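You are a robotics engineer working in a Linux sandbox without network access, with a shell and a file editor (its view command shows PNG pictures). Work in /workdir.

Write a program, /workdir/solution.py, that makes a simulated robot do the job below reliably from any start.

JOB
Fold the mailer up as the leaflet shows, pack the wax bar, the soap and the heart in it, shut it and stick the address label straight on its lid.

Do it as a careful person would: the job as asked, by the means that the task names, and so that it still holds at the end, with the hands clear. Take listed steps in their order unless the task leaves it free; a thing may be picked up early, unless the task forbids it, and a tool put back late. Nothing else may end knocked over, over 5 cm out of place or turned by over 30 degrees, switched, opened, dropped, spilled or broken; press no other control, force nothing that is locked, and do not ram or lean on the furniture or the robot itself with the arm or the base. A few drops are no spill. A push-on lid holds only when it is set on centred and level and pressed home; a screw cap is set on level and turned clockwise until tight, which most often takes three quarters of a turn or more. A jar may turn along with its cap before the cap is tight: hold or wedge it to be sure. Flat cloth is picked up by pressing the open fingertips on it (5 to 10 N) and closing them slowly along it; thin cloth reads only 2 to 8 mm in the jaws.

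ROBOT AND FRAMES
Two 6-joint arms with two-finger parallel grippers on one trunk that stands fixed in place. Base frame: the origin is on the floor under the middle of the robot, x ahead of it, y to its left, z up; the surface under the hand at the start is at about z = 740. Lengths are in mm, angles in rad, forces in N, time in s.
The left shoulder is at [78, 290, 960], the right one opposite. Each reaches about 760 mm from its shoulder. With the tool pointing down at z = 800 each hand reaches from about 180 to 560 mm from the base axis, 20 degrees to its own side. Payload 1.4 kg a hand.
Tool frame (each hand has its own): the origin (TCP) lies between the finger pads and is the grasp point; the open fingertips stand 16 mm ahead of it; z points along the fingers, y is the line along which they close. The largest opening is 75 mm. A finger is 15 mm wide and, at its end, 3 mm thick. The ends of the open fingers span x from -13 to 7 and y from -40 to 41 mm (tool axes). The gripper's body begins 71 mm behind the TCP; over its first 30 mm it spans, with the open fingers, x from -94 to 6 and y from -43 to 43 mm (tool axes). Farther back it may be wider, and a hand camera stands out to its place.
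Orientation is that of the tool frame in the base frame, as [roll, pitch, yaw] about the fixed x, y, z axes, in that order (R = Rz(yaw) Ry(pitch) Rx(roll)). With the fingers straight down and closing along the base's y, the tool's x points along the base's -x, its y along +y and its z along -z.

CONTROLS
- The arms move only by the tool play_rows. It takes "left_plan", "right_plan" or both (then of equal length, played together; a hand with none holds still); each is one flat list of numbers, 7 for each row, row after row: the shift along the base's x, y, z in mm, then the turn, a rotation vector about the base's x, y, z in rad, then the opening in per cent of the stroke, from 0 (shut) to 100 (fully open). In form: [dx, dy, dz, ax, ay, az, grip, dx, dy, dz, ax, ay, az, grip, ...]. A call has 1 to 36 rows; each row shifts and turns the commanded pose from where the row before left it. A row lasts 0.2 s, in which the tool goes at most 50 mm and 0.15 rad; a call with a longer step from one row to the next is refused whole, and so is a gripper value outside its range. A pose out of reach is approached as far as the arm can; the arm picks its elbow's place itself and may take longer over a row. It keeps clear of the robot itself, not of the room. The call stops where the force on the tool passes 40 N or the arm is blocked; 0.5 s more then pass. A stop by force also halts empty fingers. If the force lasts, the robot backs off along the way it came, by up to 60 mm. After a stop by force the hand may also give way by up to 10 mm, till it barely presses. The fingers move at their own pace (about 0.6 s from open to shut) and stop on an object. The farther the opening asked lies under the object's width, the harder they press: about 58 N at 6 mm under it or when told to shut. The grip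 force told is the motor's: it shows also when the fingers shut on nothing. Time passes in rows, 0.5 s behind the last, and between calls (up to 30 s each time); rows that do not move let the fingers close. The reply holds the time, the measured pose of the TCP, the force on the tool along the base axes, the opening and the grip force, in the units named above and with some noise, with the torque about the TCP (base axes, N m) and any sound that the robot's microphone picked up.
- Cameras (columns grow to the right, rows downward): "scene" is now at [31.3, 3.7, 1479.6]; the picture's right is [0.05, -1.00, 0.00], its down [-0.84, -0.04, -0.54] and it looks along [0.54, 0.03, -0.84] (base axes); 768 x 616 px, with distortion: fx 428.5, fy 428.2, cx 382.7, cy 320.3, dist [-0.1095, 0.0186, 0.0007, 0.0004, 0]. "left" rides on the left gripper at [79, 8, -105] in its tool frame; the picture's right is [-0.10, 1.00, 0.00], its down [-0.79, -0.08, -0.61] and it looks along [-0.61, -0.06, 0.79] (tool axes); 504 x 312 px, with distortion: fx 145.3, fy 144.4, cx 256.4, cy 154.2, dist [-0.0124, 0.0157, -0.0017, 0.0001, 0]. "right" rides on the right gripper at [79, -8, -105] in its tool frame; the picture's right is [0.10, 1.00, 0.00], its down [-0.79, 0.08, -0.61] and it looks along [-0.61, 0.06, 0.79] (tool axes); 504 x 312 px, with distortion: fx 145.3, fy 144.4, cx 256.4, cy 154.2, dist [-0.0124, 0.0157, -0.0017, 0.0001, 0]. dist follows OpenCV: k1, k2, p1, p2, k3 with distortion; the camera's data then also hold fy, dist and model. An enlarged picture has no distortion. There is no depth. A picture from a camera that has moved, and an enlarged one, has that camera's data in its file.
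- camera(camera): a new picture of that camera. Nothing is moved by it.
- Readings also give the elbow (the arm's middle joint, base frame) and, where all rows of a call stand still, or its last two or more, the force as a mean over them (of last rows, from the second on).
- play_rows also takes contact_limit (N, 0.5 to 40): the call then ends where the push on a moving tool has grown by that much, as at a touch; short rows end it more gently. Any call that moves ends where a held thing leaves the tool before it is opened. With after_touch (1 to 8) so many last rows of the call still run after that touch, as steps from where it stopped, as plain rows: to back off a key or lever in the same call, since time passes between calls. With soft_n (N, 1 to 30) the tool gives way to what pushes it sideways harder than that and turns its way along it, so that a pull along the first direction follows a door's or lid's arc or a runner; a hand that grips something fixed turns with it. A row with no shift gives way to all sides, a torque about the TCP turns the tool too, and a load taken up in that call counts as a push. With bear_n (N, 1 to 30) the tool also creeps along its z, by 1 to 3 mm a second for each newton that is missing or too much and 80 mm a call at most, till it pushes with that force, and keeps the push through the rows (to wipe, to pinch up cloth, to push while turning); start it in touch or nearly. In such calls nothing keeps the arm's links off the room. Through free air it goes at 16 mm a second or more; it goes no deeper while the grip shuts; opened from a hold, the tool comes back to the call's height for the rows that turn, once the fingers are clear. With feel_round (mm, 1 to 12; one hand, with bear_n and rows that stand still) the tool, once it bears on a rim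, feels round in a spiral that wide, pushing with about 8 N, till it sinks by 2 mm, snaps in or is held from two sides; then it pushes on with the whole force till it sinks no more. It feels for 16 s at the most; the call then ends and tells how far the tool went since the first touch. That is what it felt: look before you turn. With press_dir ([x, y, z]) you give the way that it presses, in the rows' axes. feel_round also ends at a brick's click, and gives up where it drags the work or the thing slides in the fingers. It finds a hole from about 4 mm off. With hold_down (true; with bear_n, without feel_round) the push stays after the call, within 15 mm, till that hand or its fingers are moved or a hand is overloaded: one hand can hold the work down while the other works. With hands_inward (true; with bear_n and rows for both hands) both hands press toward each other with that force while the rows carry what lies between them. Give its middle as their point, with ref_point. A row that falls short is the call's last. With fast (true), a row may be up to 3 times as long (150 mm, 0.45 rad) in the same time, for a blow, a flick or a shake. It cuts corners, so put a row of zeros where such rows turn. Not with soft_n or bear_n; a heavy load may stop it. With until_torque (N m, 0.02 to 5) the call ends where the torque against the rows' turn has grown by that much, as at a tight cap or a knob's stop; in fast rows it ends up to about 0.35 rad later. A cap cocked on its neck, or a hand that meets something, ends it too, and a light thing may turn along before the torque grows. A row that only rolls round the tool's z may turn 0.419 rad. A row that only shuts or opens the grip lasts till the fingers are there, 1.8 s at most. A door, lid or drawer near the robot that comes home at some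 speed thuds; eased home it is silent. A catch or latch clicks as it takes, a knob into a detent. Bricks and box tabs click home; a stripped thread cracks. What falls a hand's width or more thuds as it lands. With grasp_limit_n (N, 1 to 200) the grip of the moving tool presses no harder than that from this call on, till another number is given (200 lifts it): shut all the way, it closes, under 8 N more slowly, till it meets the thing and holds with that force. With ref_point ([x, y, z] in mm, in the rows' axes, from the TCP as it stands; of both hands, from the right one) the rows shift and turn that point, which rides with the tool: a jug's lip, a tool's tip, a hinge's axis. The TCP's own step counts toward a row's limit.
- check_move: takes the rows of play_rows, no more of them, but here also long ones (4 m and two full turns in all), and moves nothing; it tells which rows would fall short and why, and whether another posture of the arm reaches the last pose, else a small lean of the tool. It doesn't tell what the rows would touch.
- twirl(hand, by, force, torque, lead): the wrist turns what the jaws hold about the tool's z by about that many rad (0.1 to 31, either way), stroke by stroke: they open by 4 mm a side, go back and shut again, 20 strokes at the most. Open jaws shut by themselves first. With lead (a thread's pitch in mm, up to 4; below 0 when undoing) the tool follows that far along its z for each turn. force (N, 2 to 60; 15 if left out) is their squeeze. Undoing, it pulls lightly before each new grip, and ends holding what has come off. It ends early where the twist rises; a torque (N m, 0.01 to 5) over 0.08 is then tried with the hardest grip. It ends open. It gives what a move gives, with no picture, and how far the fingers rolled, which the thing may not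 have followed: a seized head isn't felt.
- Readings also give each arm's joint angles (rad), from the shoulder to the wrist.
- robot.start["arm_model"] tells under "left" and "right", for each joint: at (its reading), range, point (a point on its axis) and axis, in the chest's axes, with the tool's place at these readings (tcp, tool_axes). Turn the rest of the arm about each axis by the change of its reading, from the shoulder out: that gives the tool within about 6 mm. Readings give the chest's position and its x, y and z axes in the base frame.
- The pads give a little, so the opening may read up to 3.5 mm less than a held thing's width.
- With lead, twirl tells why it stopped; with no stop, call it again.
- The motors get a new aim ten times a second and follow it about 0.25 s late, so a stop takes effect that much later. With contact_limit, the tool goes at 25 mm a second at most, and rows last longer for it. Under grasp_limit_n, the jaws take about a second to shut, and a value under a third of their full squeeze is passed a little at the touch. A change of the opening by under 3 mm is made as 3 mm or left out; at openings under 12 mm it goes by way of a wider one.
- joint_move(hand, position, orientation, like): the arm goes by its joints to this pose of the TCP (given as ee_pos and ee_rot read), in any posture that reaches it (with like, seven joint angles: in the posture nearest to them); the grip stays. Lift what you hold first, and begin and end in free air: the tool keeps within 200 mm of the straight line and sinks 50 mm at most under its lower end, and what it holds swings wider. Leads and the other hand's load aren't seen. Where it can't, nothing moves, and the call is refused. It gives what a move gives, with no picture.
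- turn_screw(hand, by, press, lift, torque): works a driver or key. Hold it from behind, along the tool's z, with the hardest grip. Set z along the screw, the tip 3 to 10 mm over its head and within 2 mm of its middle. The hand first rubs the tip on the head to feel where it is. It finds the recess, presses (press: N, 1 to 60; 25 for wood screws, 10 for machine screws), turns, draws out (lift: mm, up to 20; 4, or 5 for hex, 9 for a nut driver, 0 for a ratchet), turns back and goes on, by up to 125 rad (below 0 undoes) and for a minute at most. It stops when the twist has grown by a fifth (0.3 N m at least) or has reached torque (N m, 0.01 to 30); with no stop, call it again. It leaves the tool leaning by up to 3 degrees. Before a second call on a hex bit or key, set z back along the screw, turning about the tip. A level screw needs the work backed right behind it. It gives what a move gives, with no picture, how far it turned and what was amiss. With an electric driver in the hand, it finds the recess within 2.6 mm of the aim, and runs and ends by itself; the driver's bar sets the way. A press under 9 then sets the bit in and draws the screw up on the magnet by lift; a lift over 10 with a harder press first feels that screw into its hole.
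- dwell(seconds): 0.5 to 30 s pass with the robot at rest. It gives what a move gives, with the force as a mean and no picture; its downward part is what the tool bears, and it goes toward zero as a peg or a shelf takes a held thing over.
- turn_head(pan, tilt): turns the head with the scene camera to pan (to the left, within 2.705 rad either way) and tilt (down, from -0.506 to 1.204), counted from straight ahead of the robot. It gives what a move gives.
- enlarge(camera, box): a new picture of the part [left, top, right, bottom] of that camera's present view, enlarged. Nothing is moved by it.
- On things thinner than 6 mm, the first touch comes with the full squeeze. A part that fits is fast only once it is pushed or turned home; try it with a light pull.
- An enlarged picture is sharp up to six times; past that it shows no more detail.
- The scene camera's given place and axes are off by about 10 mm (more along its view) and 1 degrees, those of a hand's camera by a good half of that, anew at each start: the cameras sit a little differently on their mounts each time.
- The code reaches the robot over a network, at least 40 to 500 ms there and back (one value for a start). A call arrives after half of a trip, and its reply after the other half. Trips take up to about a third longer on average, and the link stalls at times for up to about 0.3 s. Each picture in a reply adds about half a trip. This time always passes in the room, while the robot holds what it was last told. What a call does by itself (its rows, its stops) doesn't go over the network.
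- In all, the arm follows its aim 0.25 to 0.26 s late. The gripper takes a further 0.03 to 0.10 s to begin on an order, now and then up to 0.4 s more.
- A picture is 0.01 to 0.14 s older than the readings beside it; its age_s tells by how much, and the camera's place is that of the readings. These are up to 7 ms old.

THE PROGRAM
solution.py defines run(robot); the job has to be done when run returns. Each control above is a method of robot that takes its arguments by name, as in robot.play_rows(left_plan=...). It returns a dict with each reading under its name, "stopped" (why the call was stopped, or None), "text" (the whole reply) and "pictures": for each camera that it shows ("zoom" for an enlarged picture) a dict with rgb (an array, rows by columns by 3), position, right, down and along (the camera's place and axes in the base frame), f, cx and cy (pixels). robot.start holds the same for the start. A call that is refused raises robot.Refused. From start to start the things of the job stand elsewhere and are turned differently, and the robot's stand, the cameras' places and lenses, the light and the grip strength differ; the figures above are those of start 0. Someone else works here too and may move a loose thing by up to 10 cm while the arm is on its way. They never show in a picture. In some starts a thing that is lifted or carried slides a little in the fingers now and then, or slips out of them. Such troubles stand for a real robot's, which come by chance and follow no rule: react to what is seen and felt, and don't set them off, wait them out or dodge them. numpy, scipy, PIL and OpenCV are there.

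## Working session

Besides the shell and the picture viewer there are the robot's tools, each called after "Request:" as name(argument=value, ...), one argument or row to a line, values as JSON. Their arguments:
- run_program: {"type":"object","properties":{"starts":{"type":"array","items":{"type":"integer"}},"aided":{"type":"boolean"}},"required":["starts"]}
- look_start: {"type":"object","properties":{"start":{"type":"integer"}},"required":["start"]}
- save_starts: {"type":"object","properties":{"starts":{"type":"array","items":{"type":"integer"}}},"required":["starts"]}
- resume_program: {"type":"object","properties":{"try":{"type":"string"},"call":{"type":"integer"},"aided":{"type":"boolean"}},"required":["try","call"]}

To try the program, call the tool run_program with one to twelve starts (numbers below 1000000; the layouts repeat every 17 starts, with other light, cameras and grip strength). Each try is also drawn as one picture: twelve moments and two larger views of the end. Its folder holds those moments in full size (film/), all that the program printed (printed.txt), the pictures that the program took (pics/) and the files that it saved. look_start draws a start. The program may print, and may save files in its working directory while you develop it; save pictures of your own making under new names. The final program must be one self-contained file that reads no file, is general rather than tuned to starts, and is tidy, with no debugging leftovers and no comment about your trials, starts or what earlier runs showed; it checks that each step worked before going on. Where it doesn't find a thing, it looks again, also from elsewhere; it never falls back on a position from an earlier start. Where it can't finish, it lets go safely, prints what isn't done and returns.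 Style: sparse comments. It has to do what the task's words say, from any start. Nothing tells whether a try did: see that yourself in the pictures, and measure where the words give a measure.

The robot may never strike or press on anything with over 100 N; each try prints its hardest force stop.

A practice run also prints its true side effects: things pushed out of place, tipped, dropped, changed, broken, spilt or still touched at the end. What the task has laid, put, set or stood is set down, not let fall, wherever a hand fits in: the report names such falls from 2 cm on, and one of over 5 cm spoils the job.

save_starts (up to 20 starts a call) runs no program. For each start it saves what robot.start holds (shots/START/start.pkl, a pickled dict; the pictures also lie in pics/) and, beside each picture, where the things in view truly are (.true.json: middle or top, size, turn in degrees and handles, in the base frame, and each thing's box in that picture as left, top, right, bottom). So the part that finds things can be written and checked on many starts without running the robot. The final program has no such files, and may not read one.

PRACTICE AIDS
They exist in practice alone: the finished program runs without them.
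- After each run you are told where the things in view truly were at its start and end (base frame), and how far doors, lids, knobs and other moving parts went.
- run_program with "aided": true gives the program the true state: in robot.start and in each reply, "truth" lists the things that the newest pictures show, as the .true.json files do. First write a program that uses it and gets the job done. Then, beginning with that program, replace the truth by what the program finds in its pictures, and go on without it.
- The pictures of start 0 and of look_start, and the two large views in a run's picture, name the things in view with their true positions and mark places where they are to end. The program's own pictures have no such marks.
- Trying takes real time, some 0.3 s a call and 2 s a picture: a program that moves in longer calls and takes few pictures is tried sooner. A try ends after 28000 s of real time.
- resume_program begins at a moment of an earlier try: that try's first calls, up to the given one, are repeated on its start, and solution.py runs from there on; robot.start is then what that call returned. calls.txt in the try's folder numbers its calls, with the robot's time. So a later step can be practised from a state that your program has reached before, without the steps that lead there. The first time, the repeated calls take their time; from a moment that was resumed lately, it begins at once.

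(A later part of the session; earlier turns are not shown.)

```bash
cd /workdir; wc -l src/*.py; ls dev; ls runs | tail -5
```

```text
  164 src/bench.py
   10 src/blank.py
   51 src/calib.py
  194 src/fold.py
  209 src/goods.py
  102 src/kin.py
  160 src/label.py
  210 src/main.py
  140 src/model.py
  255 src/rig.py
   81 src/shut.py
  124 src/slide.py
  145 src/track.py
  161 src/vis0.py
 2006 total
b.sh
basic.py
cal1.py
cal2.py
d1.py
d2.py
d3.py
d4.py
d5.py
d6.py
d7.py
d8.py
d9.py
dev.py
dry.py
e1.py
e10.py
e11.py
e12.py
e13.py
e14.py
e15.py
e16.py
e17.py
e18.py
e19.py
e2.py
e20.py
e21.py
e22.py
e23.py
e24.py
e25.py
e26.py
e27.py
e28.py
e29.py
e3.py
e31.py
e32.py
e4.py
e5.py
e6.py
e7.py
e8.py
e9.py
ed.py
f.sh
full.py
geo.py
half.py
l.sh
lib.py
m.sh
mont.py
order.txt
p1.py
p10.py
p2.py
p3.py
p4.py
p5.py
p6.py
p7.py
p9.py
plan.py
poses.pkl
t1.py
t2.py
t3.py
t4.py
t5.py
t6.py
t7.py
t_kin.py
top.py
true_poses.json
067_start4
068_start4
069_start9
070_start9
071_start9
```

```bash
cd /workdir; cat src/main.py src/label.py
```

```text
def survey(rig):
    """Finds the table and the blank, and fits the cameras and the arms to it."""
    rig.travel({h: Way(PARK[h], 0) for h in HANDS})
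    edge = find_table_edge(rig.look_at(vec(450, 0, TABLE)))
    for _ in range(3):
        blank = find_flat_blank([rig.scene_view()], OUTLINE)[0]
        view = rig.close_up(apply(blank, (0, 60, 0)), 340)
        if locate_camera(view, blank, OUTLINE, (30, 20, 12, 8, 5, 3, 3)) is None:
            continue
        rig.scene_fix = inv(view.given) @ view.pose
        if all(calibrate_arm(rig, h, blank) for h in HANDS) and lies_at(see_flat(rig), blank, 3):
            break
    else:
        raise Failed("the flat mailer is not to be made out")
    shift = -np.append(np.mean([arm.x[6:8] for arm in rig.arm.values()], 0), 0)
    for hand, arm in rig.arm.items():
        arm.x[6:9] += shift
        rig.way[hand] = Way(shifted(rig.way[hand].t, shift), 0)
    rig.scene.pose = shifted(rig.scene.pose, shift)
    rig.scene_fix = inv(rig.scene.given) @ rig.scene.pose
    log('survey', edge, shift, brief(Mailer(blank)))
    return Bench(rig, Mailer(shifted(blank, shift)), edge + shift[0])


TRIES = 4
PACKING = level(417, 45, -60)
FRONT, BACK, LID = ("front", 70, 100), ("back", 55, 100), ("lid", -20, 30)


def back_wall(b):
    if b.mailer.angle["back"] < 10:
        b.mailer = slide_flat(b.rig, see_flat(b.rig), level(max(390, b.edge + 140), -10, 0), b.edge)
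    raise_back(b, 153 + 4 * b.tries)
    b.park()
    angle = b.look(("back", 0, 100), ("left back ear", -40, 4), ("right back ear", -40, 4))
    expect(angle["back"] > 83.5 - 0.5 * b.tries, "the back wall doesn't stay up")


def front_wall(b):
    raise_front(b)
    b.park()
    expect(b.look(("front", 0, 120), BACK)["front"] > 68, "the front wall doesn't stay up")


def hold_at(b, place, x, press=8):
    if b.parked(b.holder):
        hold_front(b, x)
    move_to(b, place, press)


def move_to(b, place, press=8):
    b.carry(b.holder, place)
    b.rig.move({b.holder: Way(force=-press * Z)})


def release(b):
    b.leave(b.holder, 30, 40, gap=36)
    b.park(b.holder)


def ears(b, hand, place):
    b.turn_to(hand)
    hold_at(b, place, -58)
    b.look(FRONT, BACK)
    fold_ears(b)
    b.park(hand)
    release(b)
    angle = b.look(FRONT, BACK, ("front ear", 0, 140), ("back ear", -20, 140))
    expect(min(angle[b.name("front ear")], angle[b.name("back ear")]) > 82, "an ear doesn't stay in")


def side_wall(b, hand, raised_at, rolled_at):
    b.turn_to(hand)
    outer, rolled = b.name("outer"), ("outer+top+inner", 40, 90)
    if b.mailer.angle[outer] < 30:
        hold_at(b, raised_at, -20)
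        if b.look(FRONT, BACK)["back"] < 84:
            stand_back(b)
        raise_side(b)
        b.park(hand)
        move_to(b, rolled_at, 10)
        b.mailer = b.mailer.bent({b.name("top"): 49, b.name("inner"): 4})
        expect(b.look(("outer", 0, 90), BACK)[outer] > 30, "the outer wall doesn't stay up")
    else:
        hold_at(b, rolled_at, -20, 10)
        b.look(FRONT, BACK)
    for _ in range(3):
        b.rig.clicked = False
        if b.mailer.angle["back"] < 84:
            stand_back(b)
        roll_side(b)
        b.park(hand)
        b.mailer = b.mailer.bent({b.name("front ear"): 90, b.name("back ear"): 90})
        if b.look(rolled, BACK)[outer] > 75:
            break
    release(b)
    expect(b.look(FRONT)[outer] > 75, "the inner wall doesn't stay rolled in")
    seat_side(b)
    b.park(hand)
    expect(b.look(rolled, FRONT, BACK)[outer] > 84, "the tabs don't hold")


def tuck(b):
    b.turn_to(R)
    hold_at(b, level(435, 95, -90), -45, 10)
    b.look(("lid", -10, 10))
    fold_tuck(b)
    b.park(R)
    expect(b.look(LID, ("tuck", 0, 90))["tuck"] > 25, "the tuck doesn't stay folded")


def wing(b, hand, place):
    b.turn_to(hand)
    hold_at(b, place, -45, 10)
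    b.look(LID)
    fold_wing(b, 158 + 5 * b.tries)
    b.park(hand)
    if hand == L:
        b.carry(b.holder, PACKING)
    release(b)
    expect(b.look(LID, ("wing", 0, 120), ("tuck", 10, 90))[b.name("wing")] > 82, "the wing doesn't stay folded")


def bring_back(b):
    b.turn_to(L)
    if not lies_at(b.mailer, PACKING, 28):
        hold_at(b, PACKING, -45)
        release(b)
        b.look()


def pack(b):
    """Sets the wax bar and the soap down side by side, parts them with the jaws and sets the heart between them."""
    for _ in range(7):
        inside = packed(b)
        left = [n for n in GOODS if n not in inside]
        if not left:
            return
        bring_back(b)
        pack_good(b, left[0], {"wax bar": -35, "soap": 33, "heart": -3}[left[0]], see_goods(b, left))
        b.look()
    raise Failed("the goods don't stay in the mailer")


def shut(b):
    if b.mailer.angle["lid"] < 20:
        bring_back(b)
    shut_lid(b)
    b.park()
    b.mailer = b.mailer.bent({"tuck": 89})
    expect(b.look(("lid", -10, 92))["lid"] > 85, "the lid doesn't stay shut")
    b.mailer = b.mailer.bent({"lid": 90.5})
    b.look()


def label(b):
    stick_label(b, take_label(b))


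STEPS = (("moving the goods aside", clear_goods),
         ("raising the back wall", back_wall),
         ("raising the front wall", front_wall),
         ("folding the right ears", ears, R, level(400, 45, -90)),
         ("folding the left ears", ears, L, level(385, 0, -90)),
         ("rolling the left wall", side_wall, L, level(400, 0, -90), level(400, 0, -90)),
         ("rolling the right wall", side_wall, R, level(400, 150, -90), level(400, 60, -90)),
         ("folding the tuck", tuck),
         ("folding the right wing", wing, R, level(390, 50, -90)),
         ("folding the left wing", wing, L, level(380, -45, -90)),
         ("packing the goods", pack),
         ("shutting the lid", shut),
         ("sticking the label on", label),
         ("checking the label", check_label))


def let_go(b):
    rig = b.rig
    if rig.way[L].gap == 0 and rig.width(L) > 35 and b.mailer.angle["left wing"] > 60:
        set_down(b, shifted(rig.way[L].t, (TABLE + 8 - rig.tip(L)[2]) * Z), rig.width(L))
    for hand in (b.worker, b.holder):
        if not b.parked(hand):
            b.leave(hand, 30, 40, gap=min(rig.width(hand) + 20, 75))
            b.park(hand)


def carry_out(b, step, *arguments):
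    """Does a step. Where it fails, the hands let go, and it is begun again from what is seen then."""
    for b.tries in range(TRIES):
        try:
            if b.tries:
                b.look()
            return step(b, *arguments)
        except (Failed, b.rig.robot.Refused) as failure:
            print("Trouble:", failure); log('RETRY', failure)
            let_go(b)
    raise Failed("it failed again and again")


def run(robot):
    todo = list(STEPS)
    try:
        b = survey(Rig(robot))
        while todo:
            carry_out(b, *todo[0][1:])
            todo.pop(0)
        print("The mailer is folded, packed, shut and labelled.")
    except (Failed, robot.Refused) as failure:
        print(f"Stopped, as {failure}. Not done:", ", ".join(name for name, *_ in todo))


LABEL = flat_outline(vec((32, -42), (32, 42)))
FEEDER_TOP = 815.0


def whiteness(view, blot):
    return cv2.morphologyEx(view.rgb.min(2), cv2.MORPH_CLOSE, np.ones((blot, blot), np.uint8)).astype(np.float32)


def search_label(view, hidden, middle, reach, yaws):
    """Where on the level of middle a white label stands out most from the ground round it."""
    cell, k = 2.5, 29
    n = int(reach / cell) + k
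    grid = middle + cell * np.moveaxis(np.mgrid[-n:n + 1, -n:n + 1, :1], 0, -1)[:, :, 0]
    uv = view.project(grid)
    white = np.log(view.sample(whiteness(view, 3), uv, 90) + 15)
    white[view.sample(hidden, uv) > 0.5] = np.log(90)
    best = (-1e9, None)
    for yaw in yaws:
        inner, outer = (cv2.fillPoly(np.zeros((2 * k + 1,) * 2, np.uint8), [np.int32((p @ turn(Z, yaw)[:2, :2].T / cell + k)[:, ::-1] * 16)], 1, shift=4)
                        for p in (LABEL, LABEL + 12 * np.sign(LABEL)))
        outer[inner > 0] = 0
        score = cv2.matchTemplate(white.astype(np.float32), np.float32(inner / inner.sum() - outer / outer.sum()), cv2.TM_CCORR)
        i, j = np.unravel_index(score.argmax(), score.shape)
        best = max(best, (score[i, j], pose(grid[i + k, j + k], turn(Z, yaw))), key=lambda b: b[0])
    return best[1]


def fit_label(view, hidden, place, spread, reaches=(14, 8, 4, 2, 2)):
    """Fits the label's pose, free to change by about spread (mm and degrees); gives it with the share of its rim that fits."""
    rim, along = (np.column_stack([p, np.zeros(len(p))]) for p in along_polygon(LABEL, 2.0))
    scale = view.f[0] / np.linalg.norm(place[:3, 3] - view.pose[:3, 3])
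    white, x = whiteness(view, int(3 * scale) | 1), np.zeros(6)

    def model(x):
        return place @ nudge(x * spread * np.repeat((1, DEG), 3))

    for reach in scale * vec(*reaches) / 1.5:
        uv = view.project(apply(model(x), rim))
        normal = view.project(apply(model(x), rim + np.cross(along, Z))) - uv
        side = view.project(apply(model(x), rim + along)) - uv
        across = side[:, ::-1] * (1, -1) / (np.linalg.norm(side, axis=1, keepdims=True) + 1e-9)
        normal = across * np.sign((across * normal).sum(1, keepdims=True))
        s = np.arange(-reach - 2, reach + 2.01, 0.25)
        line = ndimage.gaussian_filter1d(view.sample(white, uv[:, None] + s[None, :, None] * normal[:, None]), 2, axis=1)
        drop = (line[:, :-16] - line[:, 16:]) * np.minimum(line[:, :-16] / np.percentile(line, 85), 1) ** 3
        uv = uv + s[8 + drop.argmax(1), None] * normal
        free = view.inside(uv, 4) & (view.sample(hidden, uv) < 0.5)
        ok = free & (drop.max(1) > 0.2 * np.percentile(line, 85))

        def error(x):
            return np.concatenate([((view.project(apply(model(x), rim)) - uv) * normal).sum(1) * ok, 0.3 * x])

        fit = optimize.least_squares(error, x, loss="cauchy", f_scale=max(reach / 4, 0.7), max_nfev=15)
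        x = fit.x
    return model(x), (ok & (np.abs(fit.fun[:-6]) < max(1.2, 0.7 * scale))).sum() / max(free.sum(), 50)


def find_label(b):
    """Finds the label on its feeder, where need be with the right hand's camera."""
    rig, middle = b.rig, vec(450, -420, FEEDER_TOP)
    for y in (None, -330, -450):
        if y:
            b.go(R, Way(hand_pose((400, y, FEEDER_TOP + 170), -10, 0, 180), 75))
        view = rig.hand_view(R) if y else rig.close_up(middle, 300)
        place = search_label(view, arm_mask(view, shapes_now(rig)), middle, 230, range(-180, 0, 4))
        view = view if y else rig.close_up(place[:3, 3], 110)
        place, share = fit_label(view, arm_mask(view, shapes_now(rig)), place, vec(10, 10, 0, 0, 0, 10))
        log('label', place[:3, 3], yaw_of(place), share)
        if share > 0.6:
            return place
    raise Failed("the label is not to be seen on its feeder")


def label_pinch(slant, roll, pitch=45, depth=14):
    """The hand's pose in the label's frame when it holds the label's near end."""
    return pose((0, depth - 42, 0), turn(X, -pitch) @ frame(turn(Z, slant) @ Y, roll * Z))


def take_label(b):
    """Peels the label off its feeder. Gives its pose in the hand."""
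    rig, arm = b.rig, b.rig.arm[R]
    place = find_label(b)

    def merit(choice):
        shapes = [Shape(arm, backed(place @ label_pinch(*choice), back), 34) for back in (0, 50)]
        return min(min(s.room * 100, s.off_trunk(), 25) for s in shapes) - 0.2 * abs(choice[0])

    choice = max(((slant, roll) for slant in range(-30, 31, 5) for roll in (1, -1)), key=merit); log(choice, merit(choice))
    b.go(R, Way(backed(place @ label_pinch(*choice), 45, 10), 34))
    view = rig.hand_view(R, [150, 60, 360, 190]); keep(view.rgb)
    place, share = fit_label(view, arm_mask(view, shapes_now(rig)[1:]), place, vec(10, 10, 3, 0, 0, 5))
    log('label', place[:3, 3], yaw_of(place), share)
    expect(share > 0.6, "the label is not where it was")
    pinch = place @ label_pinch(*choice)
    rig.move({R: [backed(pinch, 25), pinch]}, 6)
    rig.settle(R, pinch[:3, 3])
    low = rig.way[R].t
    rig.move({R: [Way(shifted(low, 12 * s * Z), 34 * (1 - s)) for s in (0.2, 0.4, 0.6, 0.8, 1, 1, 1)]}, grasp_limit_n=GRIP)
    rig.move({R: [shifted(low, 30 * Z), shifted(low, 90 * Z)]}, 6); LS(b, place, 'up', False)
    return inv(label_pinch(*choice, 0, 7))


def label_goal(b):
    return b.mailer.place @ pose((20, 0, 64))


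def label_in_hand(rig, held):
    """The label's pose in the hand as it is seen. The view is too flat to tell how far it stands out."""
    view = rig.close_up((rig.at(R) @ held)[:3, 3], 130)
    seen, share = fit_label(view, arm_mask(view, shapes_now(rig)), rig.at(R) @ held, vec(5, 5, 1, 4, 1, 5)); keep(view.rgb)
    change, pinch = inv(rig.at(R) @ held) @ seen, pose((0, -35, 0))
    log('in hand', share, change[:3, 3], rotvec(change[:3, :3]) / DEG)
    expect(share > 0.45, "the label is not in the fingers")
    return held @ pinch @ level(apply(change, pinch[:3, 3])[0], 0, yaw_of(change), 0) @ inv(pinch)


def stick_label(b, held):
    rig = b.rig

    def hanging(up):
        return label_goal(b) @ pose((0, 42, up), turn(X, -34)) @ pose((0, -42, 0)) @ inv(held)

    def finger(x, y, up=0.0, force=0.0):
        return Way(label_goal(b) @ hand_pose((x, y, up), -30, 8, 170), 0, -force * Z)

    for _ in range(3):
        b.go(R, Way(hanging(50), 0), 85)
        if b.unmoved():
            break
    for up in (24, 14):
        rig.move({R: hanging(up)}, 10)
        held = label_in_hand(rig, held)
    goal = label_goal(b)
    rig.move({R: [hanging(12), hanging(3)]}, 4)
    rig.move({R: goal @ pose((0, -22, 1), turn(X, -28)) @ pose((0, 22, 0)) @ inv(held)}, 4); LS(b, goal, 'lying', False)
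    b.go(L, Way(backed(finger(0, 22).t, 20, 30), 0))
    rig.move({L: [finger(0, 22, 6), finger(0, 22), finger(0, 22, 0, 7)]}, 6)
    end = rig.way[R].t
    rig.move({R: [Way(end @ pose((0, 6 * np.sign(end[2, 1]), 0)), 14)] * 3})
    rig.move({R: [shifted(rig.way[R].t, -back * goal[:3, 1] + up * Z) for back, up in ((25, 0), (50, 30))]}, 4); LS(b, goal, 'off', False)
    b.park(R)
    rig.move({L: [finger(0, 22), finger(0, 22, 8)]}, 8)
    for x, y in ((0, -10), (0, -34), (-22, -34), (-22, 0), (-22, 34), (0, 34), (22, 34), (22, 0), (22, -34)):
        rig.move({L: [finger(x, y, 8), finger(x, y), finger(x, y, 0, 6), finger(x, y), finger(x, y, 8)]}, 12)
    b.leave(L)
    b.park(L); S(b, 'end', rad=150)


def check_label(b):
    rig = b.rig
    b.look()
    view = rig.close_up(label_goal(b)[:3, 3], 130)
    hidden = arm_mask(view, shapes_now(rig))
    place = search_label(view, hidden, label_goal(b)[:3, 3], 30, yaw_of(b.mailer.place) + np.arange(-20, 21, 4))
    place, share = fit_label(view, hidden, place, vec(10, 10, 0, 0, 0, 10))
    on_lid = inv(b.mailer.place) @ place; log('on lid', share, on_lid[:3, 3], yaw_of(on_lid))
    expect(share > 0.6 and abs(on_lid[0, 3]) < 55 and abs(on_lid[1, 3] - 1.5) < 16, "the label is not all on the lid")
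    expect(abs(yaw_of(on_lid)) < 5, "the label is askew")
```

```bash
cd /workdir; cat src/rig.py src/bench.py
```

```text
# Hand poses are those of the fingertips' end, 16 mm ahead of the TCP.
TIP = pose((0, 0, 16.0))
DEG = math.pi / 180
PARK = {h: pose((240, 450 * SIDE[h], 960), turn(Z, 35 * SIDE[h]) @ DOWN) for h in HANDS}


class Failed(Exception):
    pass


def expect(good, otherwise):
    if not good:
        raise Failed(otherwise)


def frame(z, y):
    z = unit(z)
    y = unit(y - z * np.dot(y, z))
    return np.column_stack([np.cross(y, z), y, z])


def blend(a, b, s):
    return pose(a[:3, 3] * (1 - s) + b[:3, 3] * s, rot(rotvec(b[:3, :3] @ a[:3, :3].T) * s) @ a[:3, :3])


def shifted(t, d):
    return pose(t[:3, 3] + d, t[:3, :3])


class Arm:
    """One arm's true kinematics: joint offsets, sag, the base's and the camera's mounting."""

    SPREAD = vec(1, 2, 2, 5, 2, 1.5, 25, 6, 10, 1, 1, 1, 5, 5, 5, 0.7, 0.7, 0.7, 0.1, 0.1, 0.3, 0.5)
    EXPECTED = np.concatenate([np.zeros(18), (0.03, -0.05, 0.5, 1.0)])

    def __init__(self, hand):
        self.hand = hand
        self.x = self.EXPECTED.copy()
        self.mount = None
        self.shots = []
        self.tip_ray = None

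    def load(self, q):
        t, p, a = chain(self.hand, q)
        masses = ((1.2, (p[1] + p[2]) / 2), (1.0, (p[2] + p[3]) / 2), (0.45, p[4]), (0.4, p[5]), (0.7, apply(t, (-40, 0, -90))))
        m, c = vec(*[m for m, _ in masses]), vec(*[c for _, c in masses])
        return vec(*[9.81e-3 * np.cross(m[j - 1:] @ (c[j - 1:] - p[j]), -Z) @ a[j] for j in range(1, 5)])

    def base(self, x):
        foot = pose((60, 300 * SIDE[self.hand], 919))
        return foot @ nudge(np.concatenate([x[6:9], x[9:12] * DEG])) @ inv(foot)

    def slack(self, x, load):
        return (x[:6] + np.concatenate([[0], x[18:22] * load, [0]])) * DEG

    def tip(self, q, x=None, load=None):
        x = self.x if x is None else x
        return self.base(x) @ chain(self.hand, q + self.slack(x, self.load(q) if load is None else load))[0] @ TIP

    def lens(self, x=None):
        x = self.x if x is None else x
        return self.mount @ nudge(np.concatenate([x[12:15], x[15:18] * DEG]))

    def joints(self, t):
        """Joint readings that put the fingertips at t, and the room left to the joints' limits."""
        q, room = solve_arm(self.hand, inv(self.base(self.x)) @ t @ inv(TIP))
        q = q - self.slack(self.x, self.load(q))
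        return q, min(room + 0.1 if room > -0.1 and q[2] > 0.25 else room, (q - Q_MIN).min(), (Q_MAX - q).min())

    def lever(self, q):
        """Joint torques in N m for each newton that the fingertips exert."""
        t, p, a = chain(self.hand, q)
        return np.cross(a, (t @ TIP)[:3, 3] - p) / 1000

    def fit(self):
        def error(x):
            lens, out = self.lens(x), [0.5 * (x - self.EXPECTED) / self.SPREAD]
            for q, load, seen, _ in self.shots:
                t, s = self.tip(q, x, load), seen @ inv(lens)
                out += [t[:3, 3] - s[:3, 3], cv2.Rodrigues(t[:3, :3] @ s[:3, :3].T)[0].ravel() * 3 / DEG]
            if self.tip_ray is not None:
                v = apply(inv(lens), (5.5, 0, 0))
                out.append((v[:2] - self.tip_ray * v[2]) * (3, 1))
            return np.concatenate(out)

        fit = optimize.least_squares(error, self.x, loss="soft_l1", x_scale=self.SPREAD, max_nfev=12)
        self.x = fit.x
        return np.linalg.norm(fit.fun[22:22 + 6 * len(self.shots)].reshape(-1, 6), axis=1)


class Way:
    """A point on a hand's path: the fingertips' pose, the gap of the jaws and the force to exert."""

    def __init__(self, t=None, gap=None, force=(0, 0, 0)):
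        self.t, self.gap, self.force = t, gap, np.asarray(force, float)

    def after(self, last):
        return Way(last.t if self.t is None else self.t, last.gap if self.gap is None else self.gap, self.force)


class Rig:
    """Moves both hands to true poses and takes pictures whose cameras are placed truly."""

    GAIN = vec(80, 80, 80, 10, 10, 10)
    FLEX = vec(0, 0.03, 0.03, 0.7, 0.9, 0.9) * DEG
    STICTION = vec(0.2, 0.3, 0.3, 0.22, 0.2, 0.2) * DEG

    def __init__(self, robot):
        self.robot = robot
        self.reply = robot.start
        self.arm = {h: Arm(h) for h in HANDS}
        self.way, self.sent, self.aim, self.lead = {}, {}, {}, {}
        self.scene_fix = np.eye(4)
        self.scene = None
        self.clicked = False
        for h in HANDS:
            self.rest(h, self.width(h))
            self.arm[h].mount = inv(self.reading(h) @ TIP) @ View(robot.start["pictures"][h]).given

    def rest(self, hand, gap):
        self.way[hand], self.sent[hand] = Way(self.at(hand), gap), self.reading(hand)
        self.aim[hand], self.lead[hand] = self.joints(hand), np.zeros(6)

    def reading(self, hand):
        return pose(self.reply[hand + "_ee_pos"], Rotation.from_euler("xyz", self.reply[hand + "_ee_rot"]).as_matrix())

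    def joints(self, hand):
        return solve_arm(hand, self.reading(hand))[0]

    def at(self, hand):
        q = self.joints(hand)
        return self.arm[hand].tip(q - self.FLEX * self.GAIN * (self.aim.get(hand, q) - q))

    def tip(self, hand):
        return self.at(hand)[:3, 3]

    def width(self, hand):
        return self.reply[hand + "_grip_width"]

    def force(self, hand):
        """What the fingertips exert, from how far the joints trail their aim."""
        q = self.joints(hand)
        return np.linalg.lstsq(self.arm[hand].lever(q) / self.GAIN[:, None], self.aim[hand] - q, rcond=None)[0]

    def legs(self, paths):
        paths = {h: p if isinstance(p, list) else [p] for h, p in paths.items() if p is not None}
        here = {h: self.way[h] for h in paths}
        for i in range(max(map(len, paths.values()))):
            ways = {h: p[min(i, len(p) - 1)] for h, p in paths.items()}
            there = {h: (w if isinstance(w, Way) else Way(w)).after(here[h]) for h, w in ways.items()}
            yield here, there
            here = there

    def move(self, paths, step=30.0, **options):
        """Goes straight from point to point of each hand's path, by step mm a row. Tells whether it got to the end."""
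        rows = []
        for here, there in self.legs(paths):
            n = max(max(np.linalg.norm(b.t[:3, 3] - here[h].t[:3, 3]) / step, np.linalg.norm(b.force - here[h].force) / 3,
                        np.linalg.norm(rotvec(b.t[:3, :3] @ here[h].t[:3, :3].T)) / min(0.13, 0.03 + 0.007 * step))
                    for h, b in there.items())
            n = max(1, math.ceil(n - 1e-6))
            for s in np.arange(1, n + 1) / n:
                rows.append({h: Way(blend(here[h].t, b.t, s), here[h].gap * (1 - s) + b.gap * s, here[h].force * (1 - s) + b.force * s)
                             for h, b in there.items()})
        return self.play(rows, **options)

    def travel(self, paths, **options):
        """Goes through free air from point to point by the joints, so that every pose on the way can be reached."""
        rows = []
        for here, there in self.legs(paths):
            ends = {h: [np.clip(self.arm[h].joints(w[h].t)[0], Q_MIN + 0.02, Q_MAX - 0.02) for w in (here, there)] for h in here}
            n = math.ceil(max(np.abs((b - a) / (0.09, 0.1, 0.1, 0.12, 0.12, 0.13)).max() for a, b in ends.values()) + 1e-6)
            for s in np.arange(1, n + 1) / n:
                rows.append({h: Way(self.arm[h].tip(a + (b - a) * s), there[h].gap) for h, (a, b) in ends.items()})
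        return self.play(rows, **options)

    def play(self, rows, holding=False, **options):
        """Plays the rows. Card that yields in the jaws is told as a loss too: that ends the rows only when holding."""
        hands, steps = list(rows[0]), []
        sent, aim, lead = dict(self.sent), dict(self.aim), dict(self.lead)
        for number, row in enumerate(rows):
            last, d = dict(sent), {}
            for h, way in row.items():
                q = self.arm[h].joints(way.t)[0]
                q = q + self.arm[h].lever(q) @ way.force * (1 / self.GAIN + self.FLEX)
                q = np.clip(q, Q_MIN + 0.015, Q_MAX - 0.015)
                aim[h], lead[h] = q, np.clip(lead[h] + 2 * (q - aim[h]), -self.STICTION, self.STICTION)
                sent[h] = chain(h, q + lead[h])[0]
                d[h] = np.concatenate([sent[h][:3, 3] - last[h][:3, 3], rotvec(sent[h][:3, :3] @ last[h][:3, :3].T)])
            n = math.ceil(max(max(np.linalg.norm(v[:3]) / 49, np.linalg.norm(v[3:]) / 0.147, 1e-3) for v in d.values()))
            steps += [(number, {h: (d[h] / n, row[h], blend(last[h], sent[h], (k + 1) / n), aim[h], lead[h]) for h in hands}) for k in range(n)]
        for i in range(0, len(steps), 36):
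            numbers, part = zip(*steps[i:i + 36])
            plans = {h + "_plan": [float(v) for s in part for v in (*s[h][0], np.clip(s[h][1].gap / 0.75, 0, 100))] for h in hands}
            self.ask("play_rows", **plans, **options)
            for h in hands:
                _, self.way[h], self.sent[h], self.aim[h], self.lead[h] = part[-1][h]
            stopped = self.reply["stopped"] or ""
            if stopped or "out of reach" in self.reply["text"]:
                for h in hands:
                    self.rest(h, self.way[h].gap)
                at = re.search(r"in row (\d+)", stopped)
                if holding or not at or "left the tool" not in stopped:
                    return False
                return self.play(rows[numbers[min(int(at[1]), len(numbers)) - 1] + 1:] or rows[-1:], len(rows) == 1, **options)
        return True

    def settle(self, hand, target, within=1.0, axes=np.eye(3), tries=3):
        """Shifts the aim until the fingertips are at the target along the given axes."""
        for _ in range(tries):
            miss = (target - self.tip(hand)) @ axes.T @ axes
            if np.linalg.norm(miss) < within:
                break
            way = self.way[hand]
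            self.move({hand: Way(shifted(way.t, 0.8 * miss), force=way.force)})

    def ask(self, control, **arguments):
        reply = getattr(self.robot, control)(**arguments)
        self.clicked |= "click" in reply["text"]
        if "left_ee_pos" in reply:
            self.reply = reply
        return reply

    def grip(self, hand, gap, **options):
        self.move({hand: Way(gap=gap, force=self.way[hand].force)}, **options)

    def scene_view(self):
        self.scene = View(self.ask("camera", camera="scene")["pictures"]["scene"])
        self.scene.pose = self.scene.given @ self.scene_fix
        return self.scene

    def close_up(self, point, radius):
        s = self.scene
        uv = s.project(point)
        half = radius * s.f[0] / np.linalg.norm(point - s.pose[:3, 3]) * vec(1, s.h / s.w)
        box = np.clip(np.concatenate([uv - half, uv + half]), 0, (s.w, s.h, s.w, s.h))
        view = View(self.ask("enlarge", camera="scene", box=[int(v) for v in box])["pictures"]["zoom"])
        view.pose = s.pose
        return view

    def hand_view(self, hand, box=None):
        if box is None:
            view = View(self.ask("camera", camera=hand)["pictures"][hand])
        else:
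            view = View(self.ask("enlarge", camera=hand, box=box)["pictures"]["zoom"])
        view.pose = self.at(hand) @ self.arm[hand].lens()
        return view

    def look_at(self, point):
        d = point - vec(30, 0, 1480)
        pan, tilt = math.atan2(d[1], d[0]), math.atan2(-d[2], math.hypot(d[0], d[1]))
        self.ask("turn_head", pan=pan, tilt=min(tilt, 1.2))
        return self.scene_view()


def backed(t, back, up=0.0):
    return shifted(t @ pose((0, 0, -back)), up * Z)


def about(crease, angle):
    return crease @ pose((0, 0, 0), turn(Y, -angle)) @ inv(crease)


def lies_at(mailer, place, within):
    return np.linalg.norm(mailer.place[:3, 3] - place[:3, 3]) < within and abs(wrap(yaw_of(mailer.place) - yaw_of(place))) < within / 2


def curve(x, table):
    values = np.array(list(table.values()), float)
    return np.apply_along_axis(lambda column: np.interp(x, list(table), column), 0, values)


class Bench:
    """The mailer as last seen, and the hands' ways told in its coordinates. With side -1, left and right are swapped."""

    def __init__(self, rig, mailer, edge):
        self.rig, self.mailer, self.edge, self.tries = rig, mailer, edge, 0
        self.turn_to(R)

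    def turn_to(self, hand):
        self.worker, self.holder, self.side = hand, OTHER[hand], -SIDE[hand]

    def way(self, p, lean, force=(0, 0, 0), gap=0.0, off=(0, 0, 0)):
        s, place = self.side, self.mailer.place
        t = hand_pose(vec(s, 1, 1) * p, s * lean[0], lean[1], 90 + s * (lean[2] - 90))
        return Way(place @ t @ pose(-vec(1, s, 1) * off), gap, place[:3, :3] @ (vec(s, 1, 1) * force))

    def name(self, part):
        return part if part in PANELS else self.worker + " " + part

    def on(self, part, p, angles=None):
        """The point p of the flat blank, and the part's inward normal, with the creases at these angles."""
        flip = vec(self.side, 1, 1)
        t = Mailer(np.eye(4), self.mailer.angle | {self.name(n): a for n, a in (angles or {}).items()}).poses()[self.name(part)]
        return flip * apply(t, flip * p), flip * t[:3, 2]

    def push(self, part, angles, p, lean, force=0.0, **more):
        """The fingertips at the point p of a part as it stands at these angles, pushing it on."""
        point, normal = self.on(part, p, angles)
        return self.way(point, lean, force * normal, **more)

    def fold(self, hand, ways, hold=4.0):
        """Pushes along the ways, adding force across the tool where the fingertips are pushed aside, and holds the last."""
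        rig, extra = self.rig, np.zeros(3)
        for way in ways:
            rig.move({hand: Way(way.t, way.gap, way.force + extra)}, 6)
            miss, axis = way.t[:3, 3] - rig.tip(hand), way.t[:3, 2]
            extra = 0.75 * extra + 0.06 * (miss - axis * (miss @ axis))
            extra *= min(1.0, 2.5 / np.linalg.norm(extra))
            if DEEP: rig.close_up(rig.tip(hand), 80); show(rig, 'fold ' + angles(rig.robot)[0], self.mailer.place, [hand])
        if hold:
            rig.ask("dwell", seconds=hold)

    def standing(self):
        """Points on what stands up of the mailer."""
        dots = self.mailer.dots()[::2]
        return np.concatenate([dots[dots[:, 2] > TABLE + 8], [self.mailer.place[:3, 3]]])

    def go(self, hand, way, load=0):
        """Takes the hand, with a load of that radius, through free air to the way, round the mailer, the other arm and what stands about."""
        rig, arm = self.rig, self.rig.arm[hand]
        other = Shape(rig.arm[OTHER[hand]], rig.at(OTHER[hand]), rig.width(OTHER[hand]))
        dots, gap = self.standing(), max(way.gap, rig.way[hand].gap, rig.width(hand))

        def room(q):
            shape = Shape(arm, arm.tip(q), gap)
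            balls = shape.balls()
            low = balls[:, 2] - balls[:, 3] - TABLE
            stands = np.minimum(np.maximum(balls[:, 1] - balls[:, 3] + 260, low - 80), self.edge + 500 - balls[:, 0] - balls[:, 3])
            near = min(shape.distance(dots).min(), np.linalg.norm(dots - shape.t[:3, 3], axis=1).min() - load)
            return vec(near, shape.apart(other) - 10, shape.off_trunk(), low.min() - 15, stands.min())

        start, end = (np.clip(arm.joints(t)[0], Q_MIN + 0.02, Q_MAX - 0.02) for t in (rig.way[hand].t, way.t))
        near = [np.minimum(room(q), 22) - 2 for q in (start, end)]
        dice, best = np.random.RandomState(0), (-1e9, None)
        for i in range(80):
            bend = dice.randn(2, 6) * 0.35 + dice.randn(6) * 0.5 + (0, -0.9, -0.6, 0.9, 0, 0)
            vias = start + (end - start) * np.sort(dice.rand(2, 1), 0) + bend * min(i * 0.03, 0.6)
            path = [start, *np.clip(vias, Q_MIN + 0.1, Q_MAX - 0.1), end] if i else [start, end]
            worst = 0.0
            for q in (a + (b - a) * s for a, b in zip(path, path[1:]) for s in np.linspace(1, 0, int(np.abs(b - a).max() * 10) + 2)[:-1]):
                wanted = np.minimum(np.minimum(*[n + 25 * np.abs(q - e).max() for n, e in zip(near, (start, end))]), 20)
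                worst = min(worst, (room(q) - wanted).min())
                if worst <= best[0]:
                    break
            best = max(best, (worst, path), key=lambda b: b[0])
            if worst == 0:
                break
        if i: log('go', hand, i, best[0])
        return rig.travel({hand: [Way(arm.tip(q), way.gap) for q in best[1][1:-1]] + [way]}, holding=load > 0)

    def parked(self, hand):
        return np.linalg.norm(self.rig.tip(hand) - PARK[hand][:3, 3]) < 40

    def unmoved(self):
        """Tells whether the mailer still lies where it did."""
        before = self.mailer
        self.look()
        if not lies_at(self.mailer, before.place, 12):
            return False
        self.mailer = before
        return True

    def approach(self, hand, way):
        self.go(hand, way)
        expect(not self.parked(OTHER[hand]) or self.unmoved(), "the mailer has been moved")

    def press(self, hand, p, lean, force, gap=0.0):
        """Holds the mailer down at p with the shut fingers."""
        down = self.way(p, lean, gap=gap)
        self.approach(hand, Way(backed(down.t, 20, 60), gap))
        self.rig.move({hand: backed(down.t, 6, 10)})
        self.rig.move({hand: [down, Way(force=-force * Z)]}, 8)

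    def leave(self, hand, back=20, up=60, gap=None):
        rig = self.rig
        here = rig.at(hand)
        rig.way[hand] = Way(here, rig.way[hand].gap, rig.force(hand))
        rig.move({hand: [here, Way(gap=gap), backed(here, 12), backed(here, back), backed(here, back, up)]}, 25)

    def park(self, *hands):
        for hand in hands or HANDS:
            if not self.parked(hand):
                self.go(hand, Way(PARK[hand], 0))

    def look(self, *creases, radius=260):
        """Finds the mailer's place and the angles of the given creases, each within its range, anew."""
        rig = self.rig
        view = rig.close_up(apply(self.mailer.place, (0, 30, 60)), radius)
        hidden = arm_mask(view, shapes_now(rig))

        groups = [[self.name(n) for n in c[0].split("+")] for c in creases]

        def fit(mailer):
            mailer = fit_mailer([(view, hidden)], mailer, [], (14, 8))[0]
            for i, (_, *angles) in enumerate(creases):
                mailer = scan_crease(view, hidden, mailer, groups[i], angles, sum(groups[i + 1:], []))
            return fit_mailer([(view, hidden)], mailer, sum(groups, []))

        best = fit(self.mailer)
        if best[1] < 0.7:
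            best = max(best, fit(search_mailer(view, hidden, self.mailer)), key=lambda b: b[1])
        log('look', best[1], brief(best[0]), *angles(rig.robot)); keep(overlay(view, best[0], hidden))
        if best[1] > 0.25:
            self.mailer = best[0]
        else:
            expect(radius < 400, "the mailer is not to be made out")
            self.look(*creases, radius=420)
        return self.mailer.angle

    def carry(self, hand, place, tilt=np.eye(4)):
        """Slides the mailer, held in the hand, to another place and tilts it there. Gives the hand's pose without the tilt."""
        rig, start = self.rig, self.mailer.place
        held = inv(start) @ rig.way[hand].t
        rig.move({hand: [blend(start, place, s) @ held for s in np.linspace(0, 1, 5)] + [place @ tilt @ held]}, 12)
        self.mailer = Mailer(place, self.mailer.angle)
        return place @ held
```

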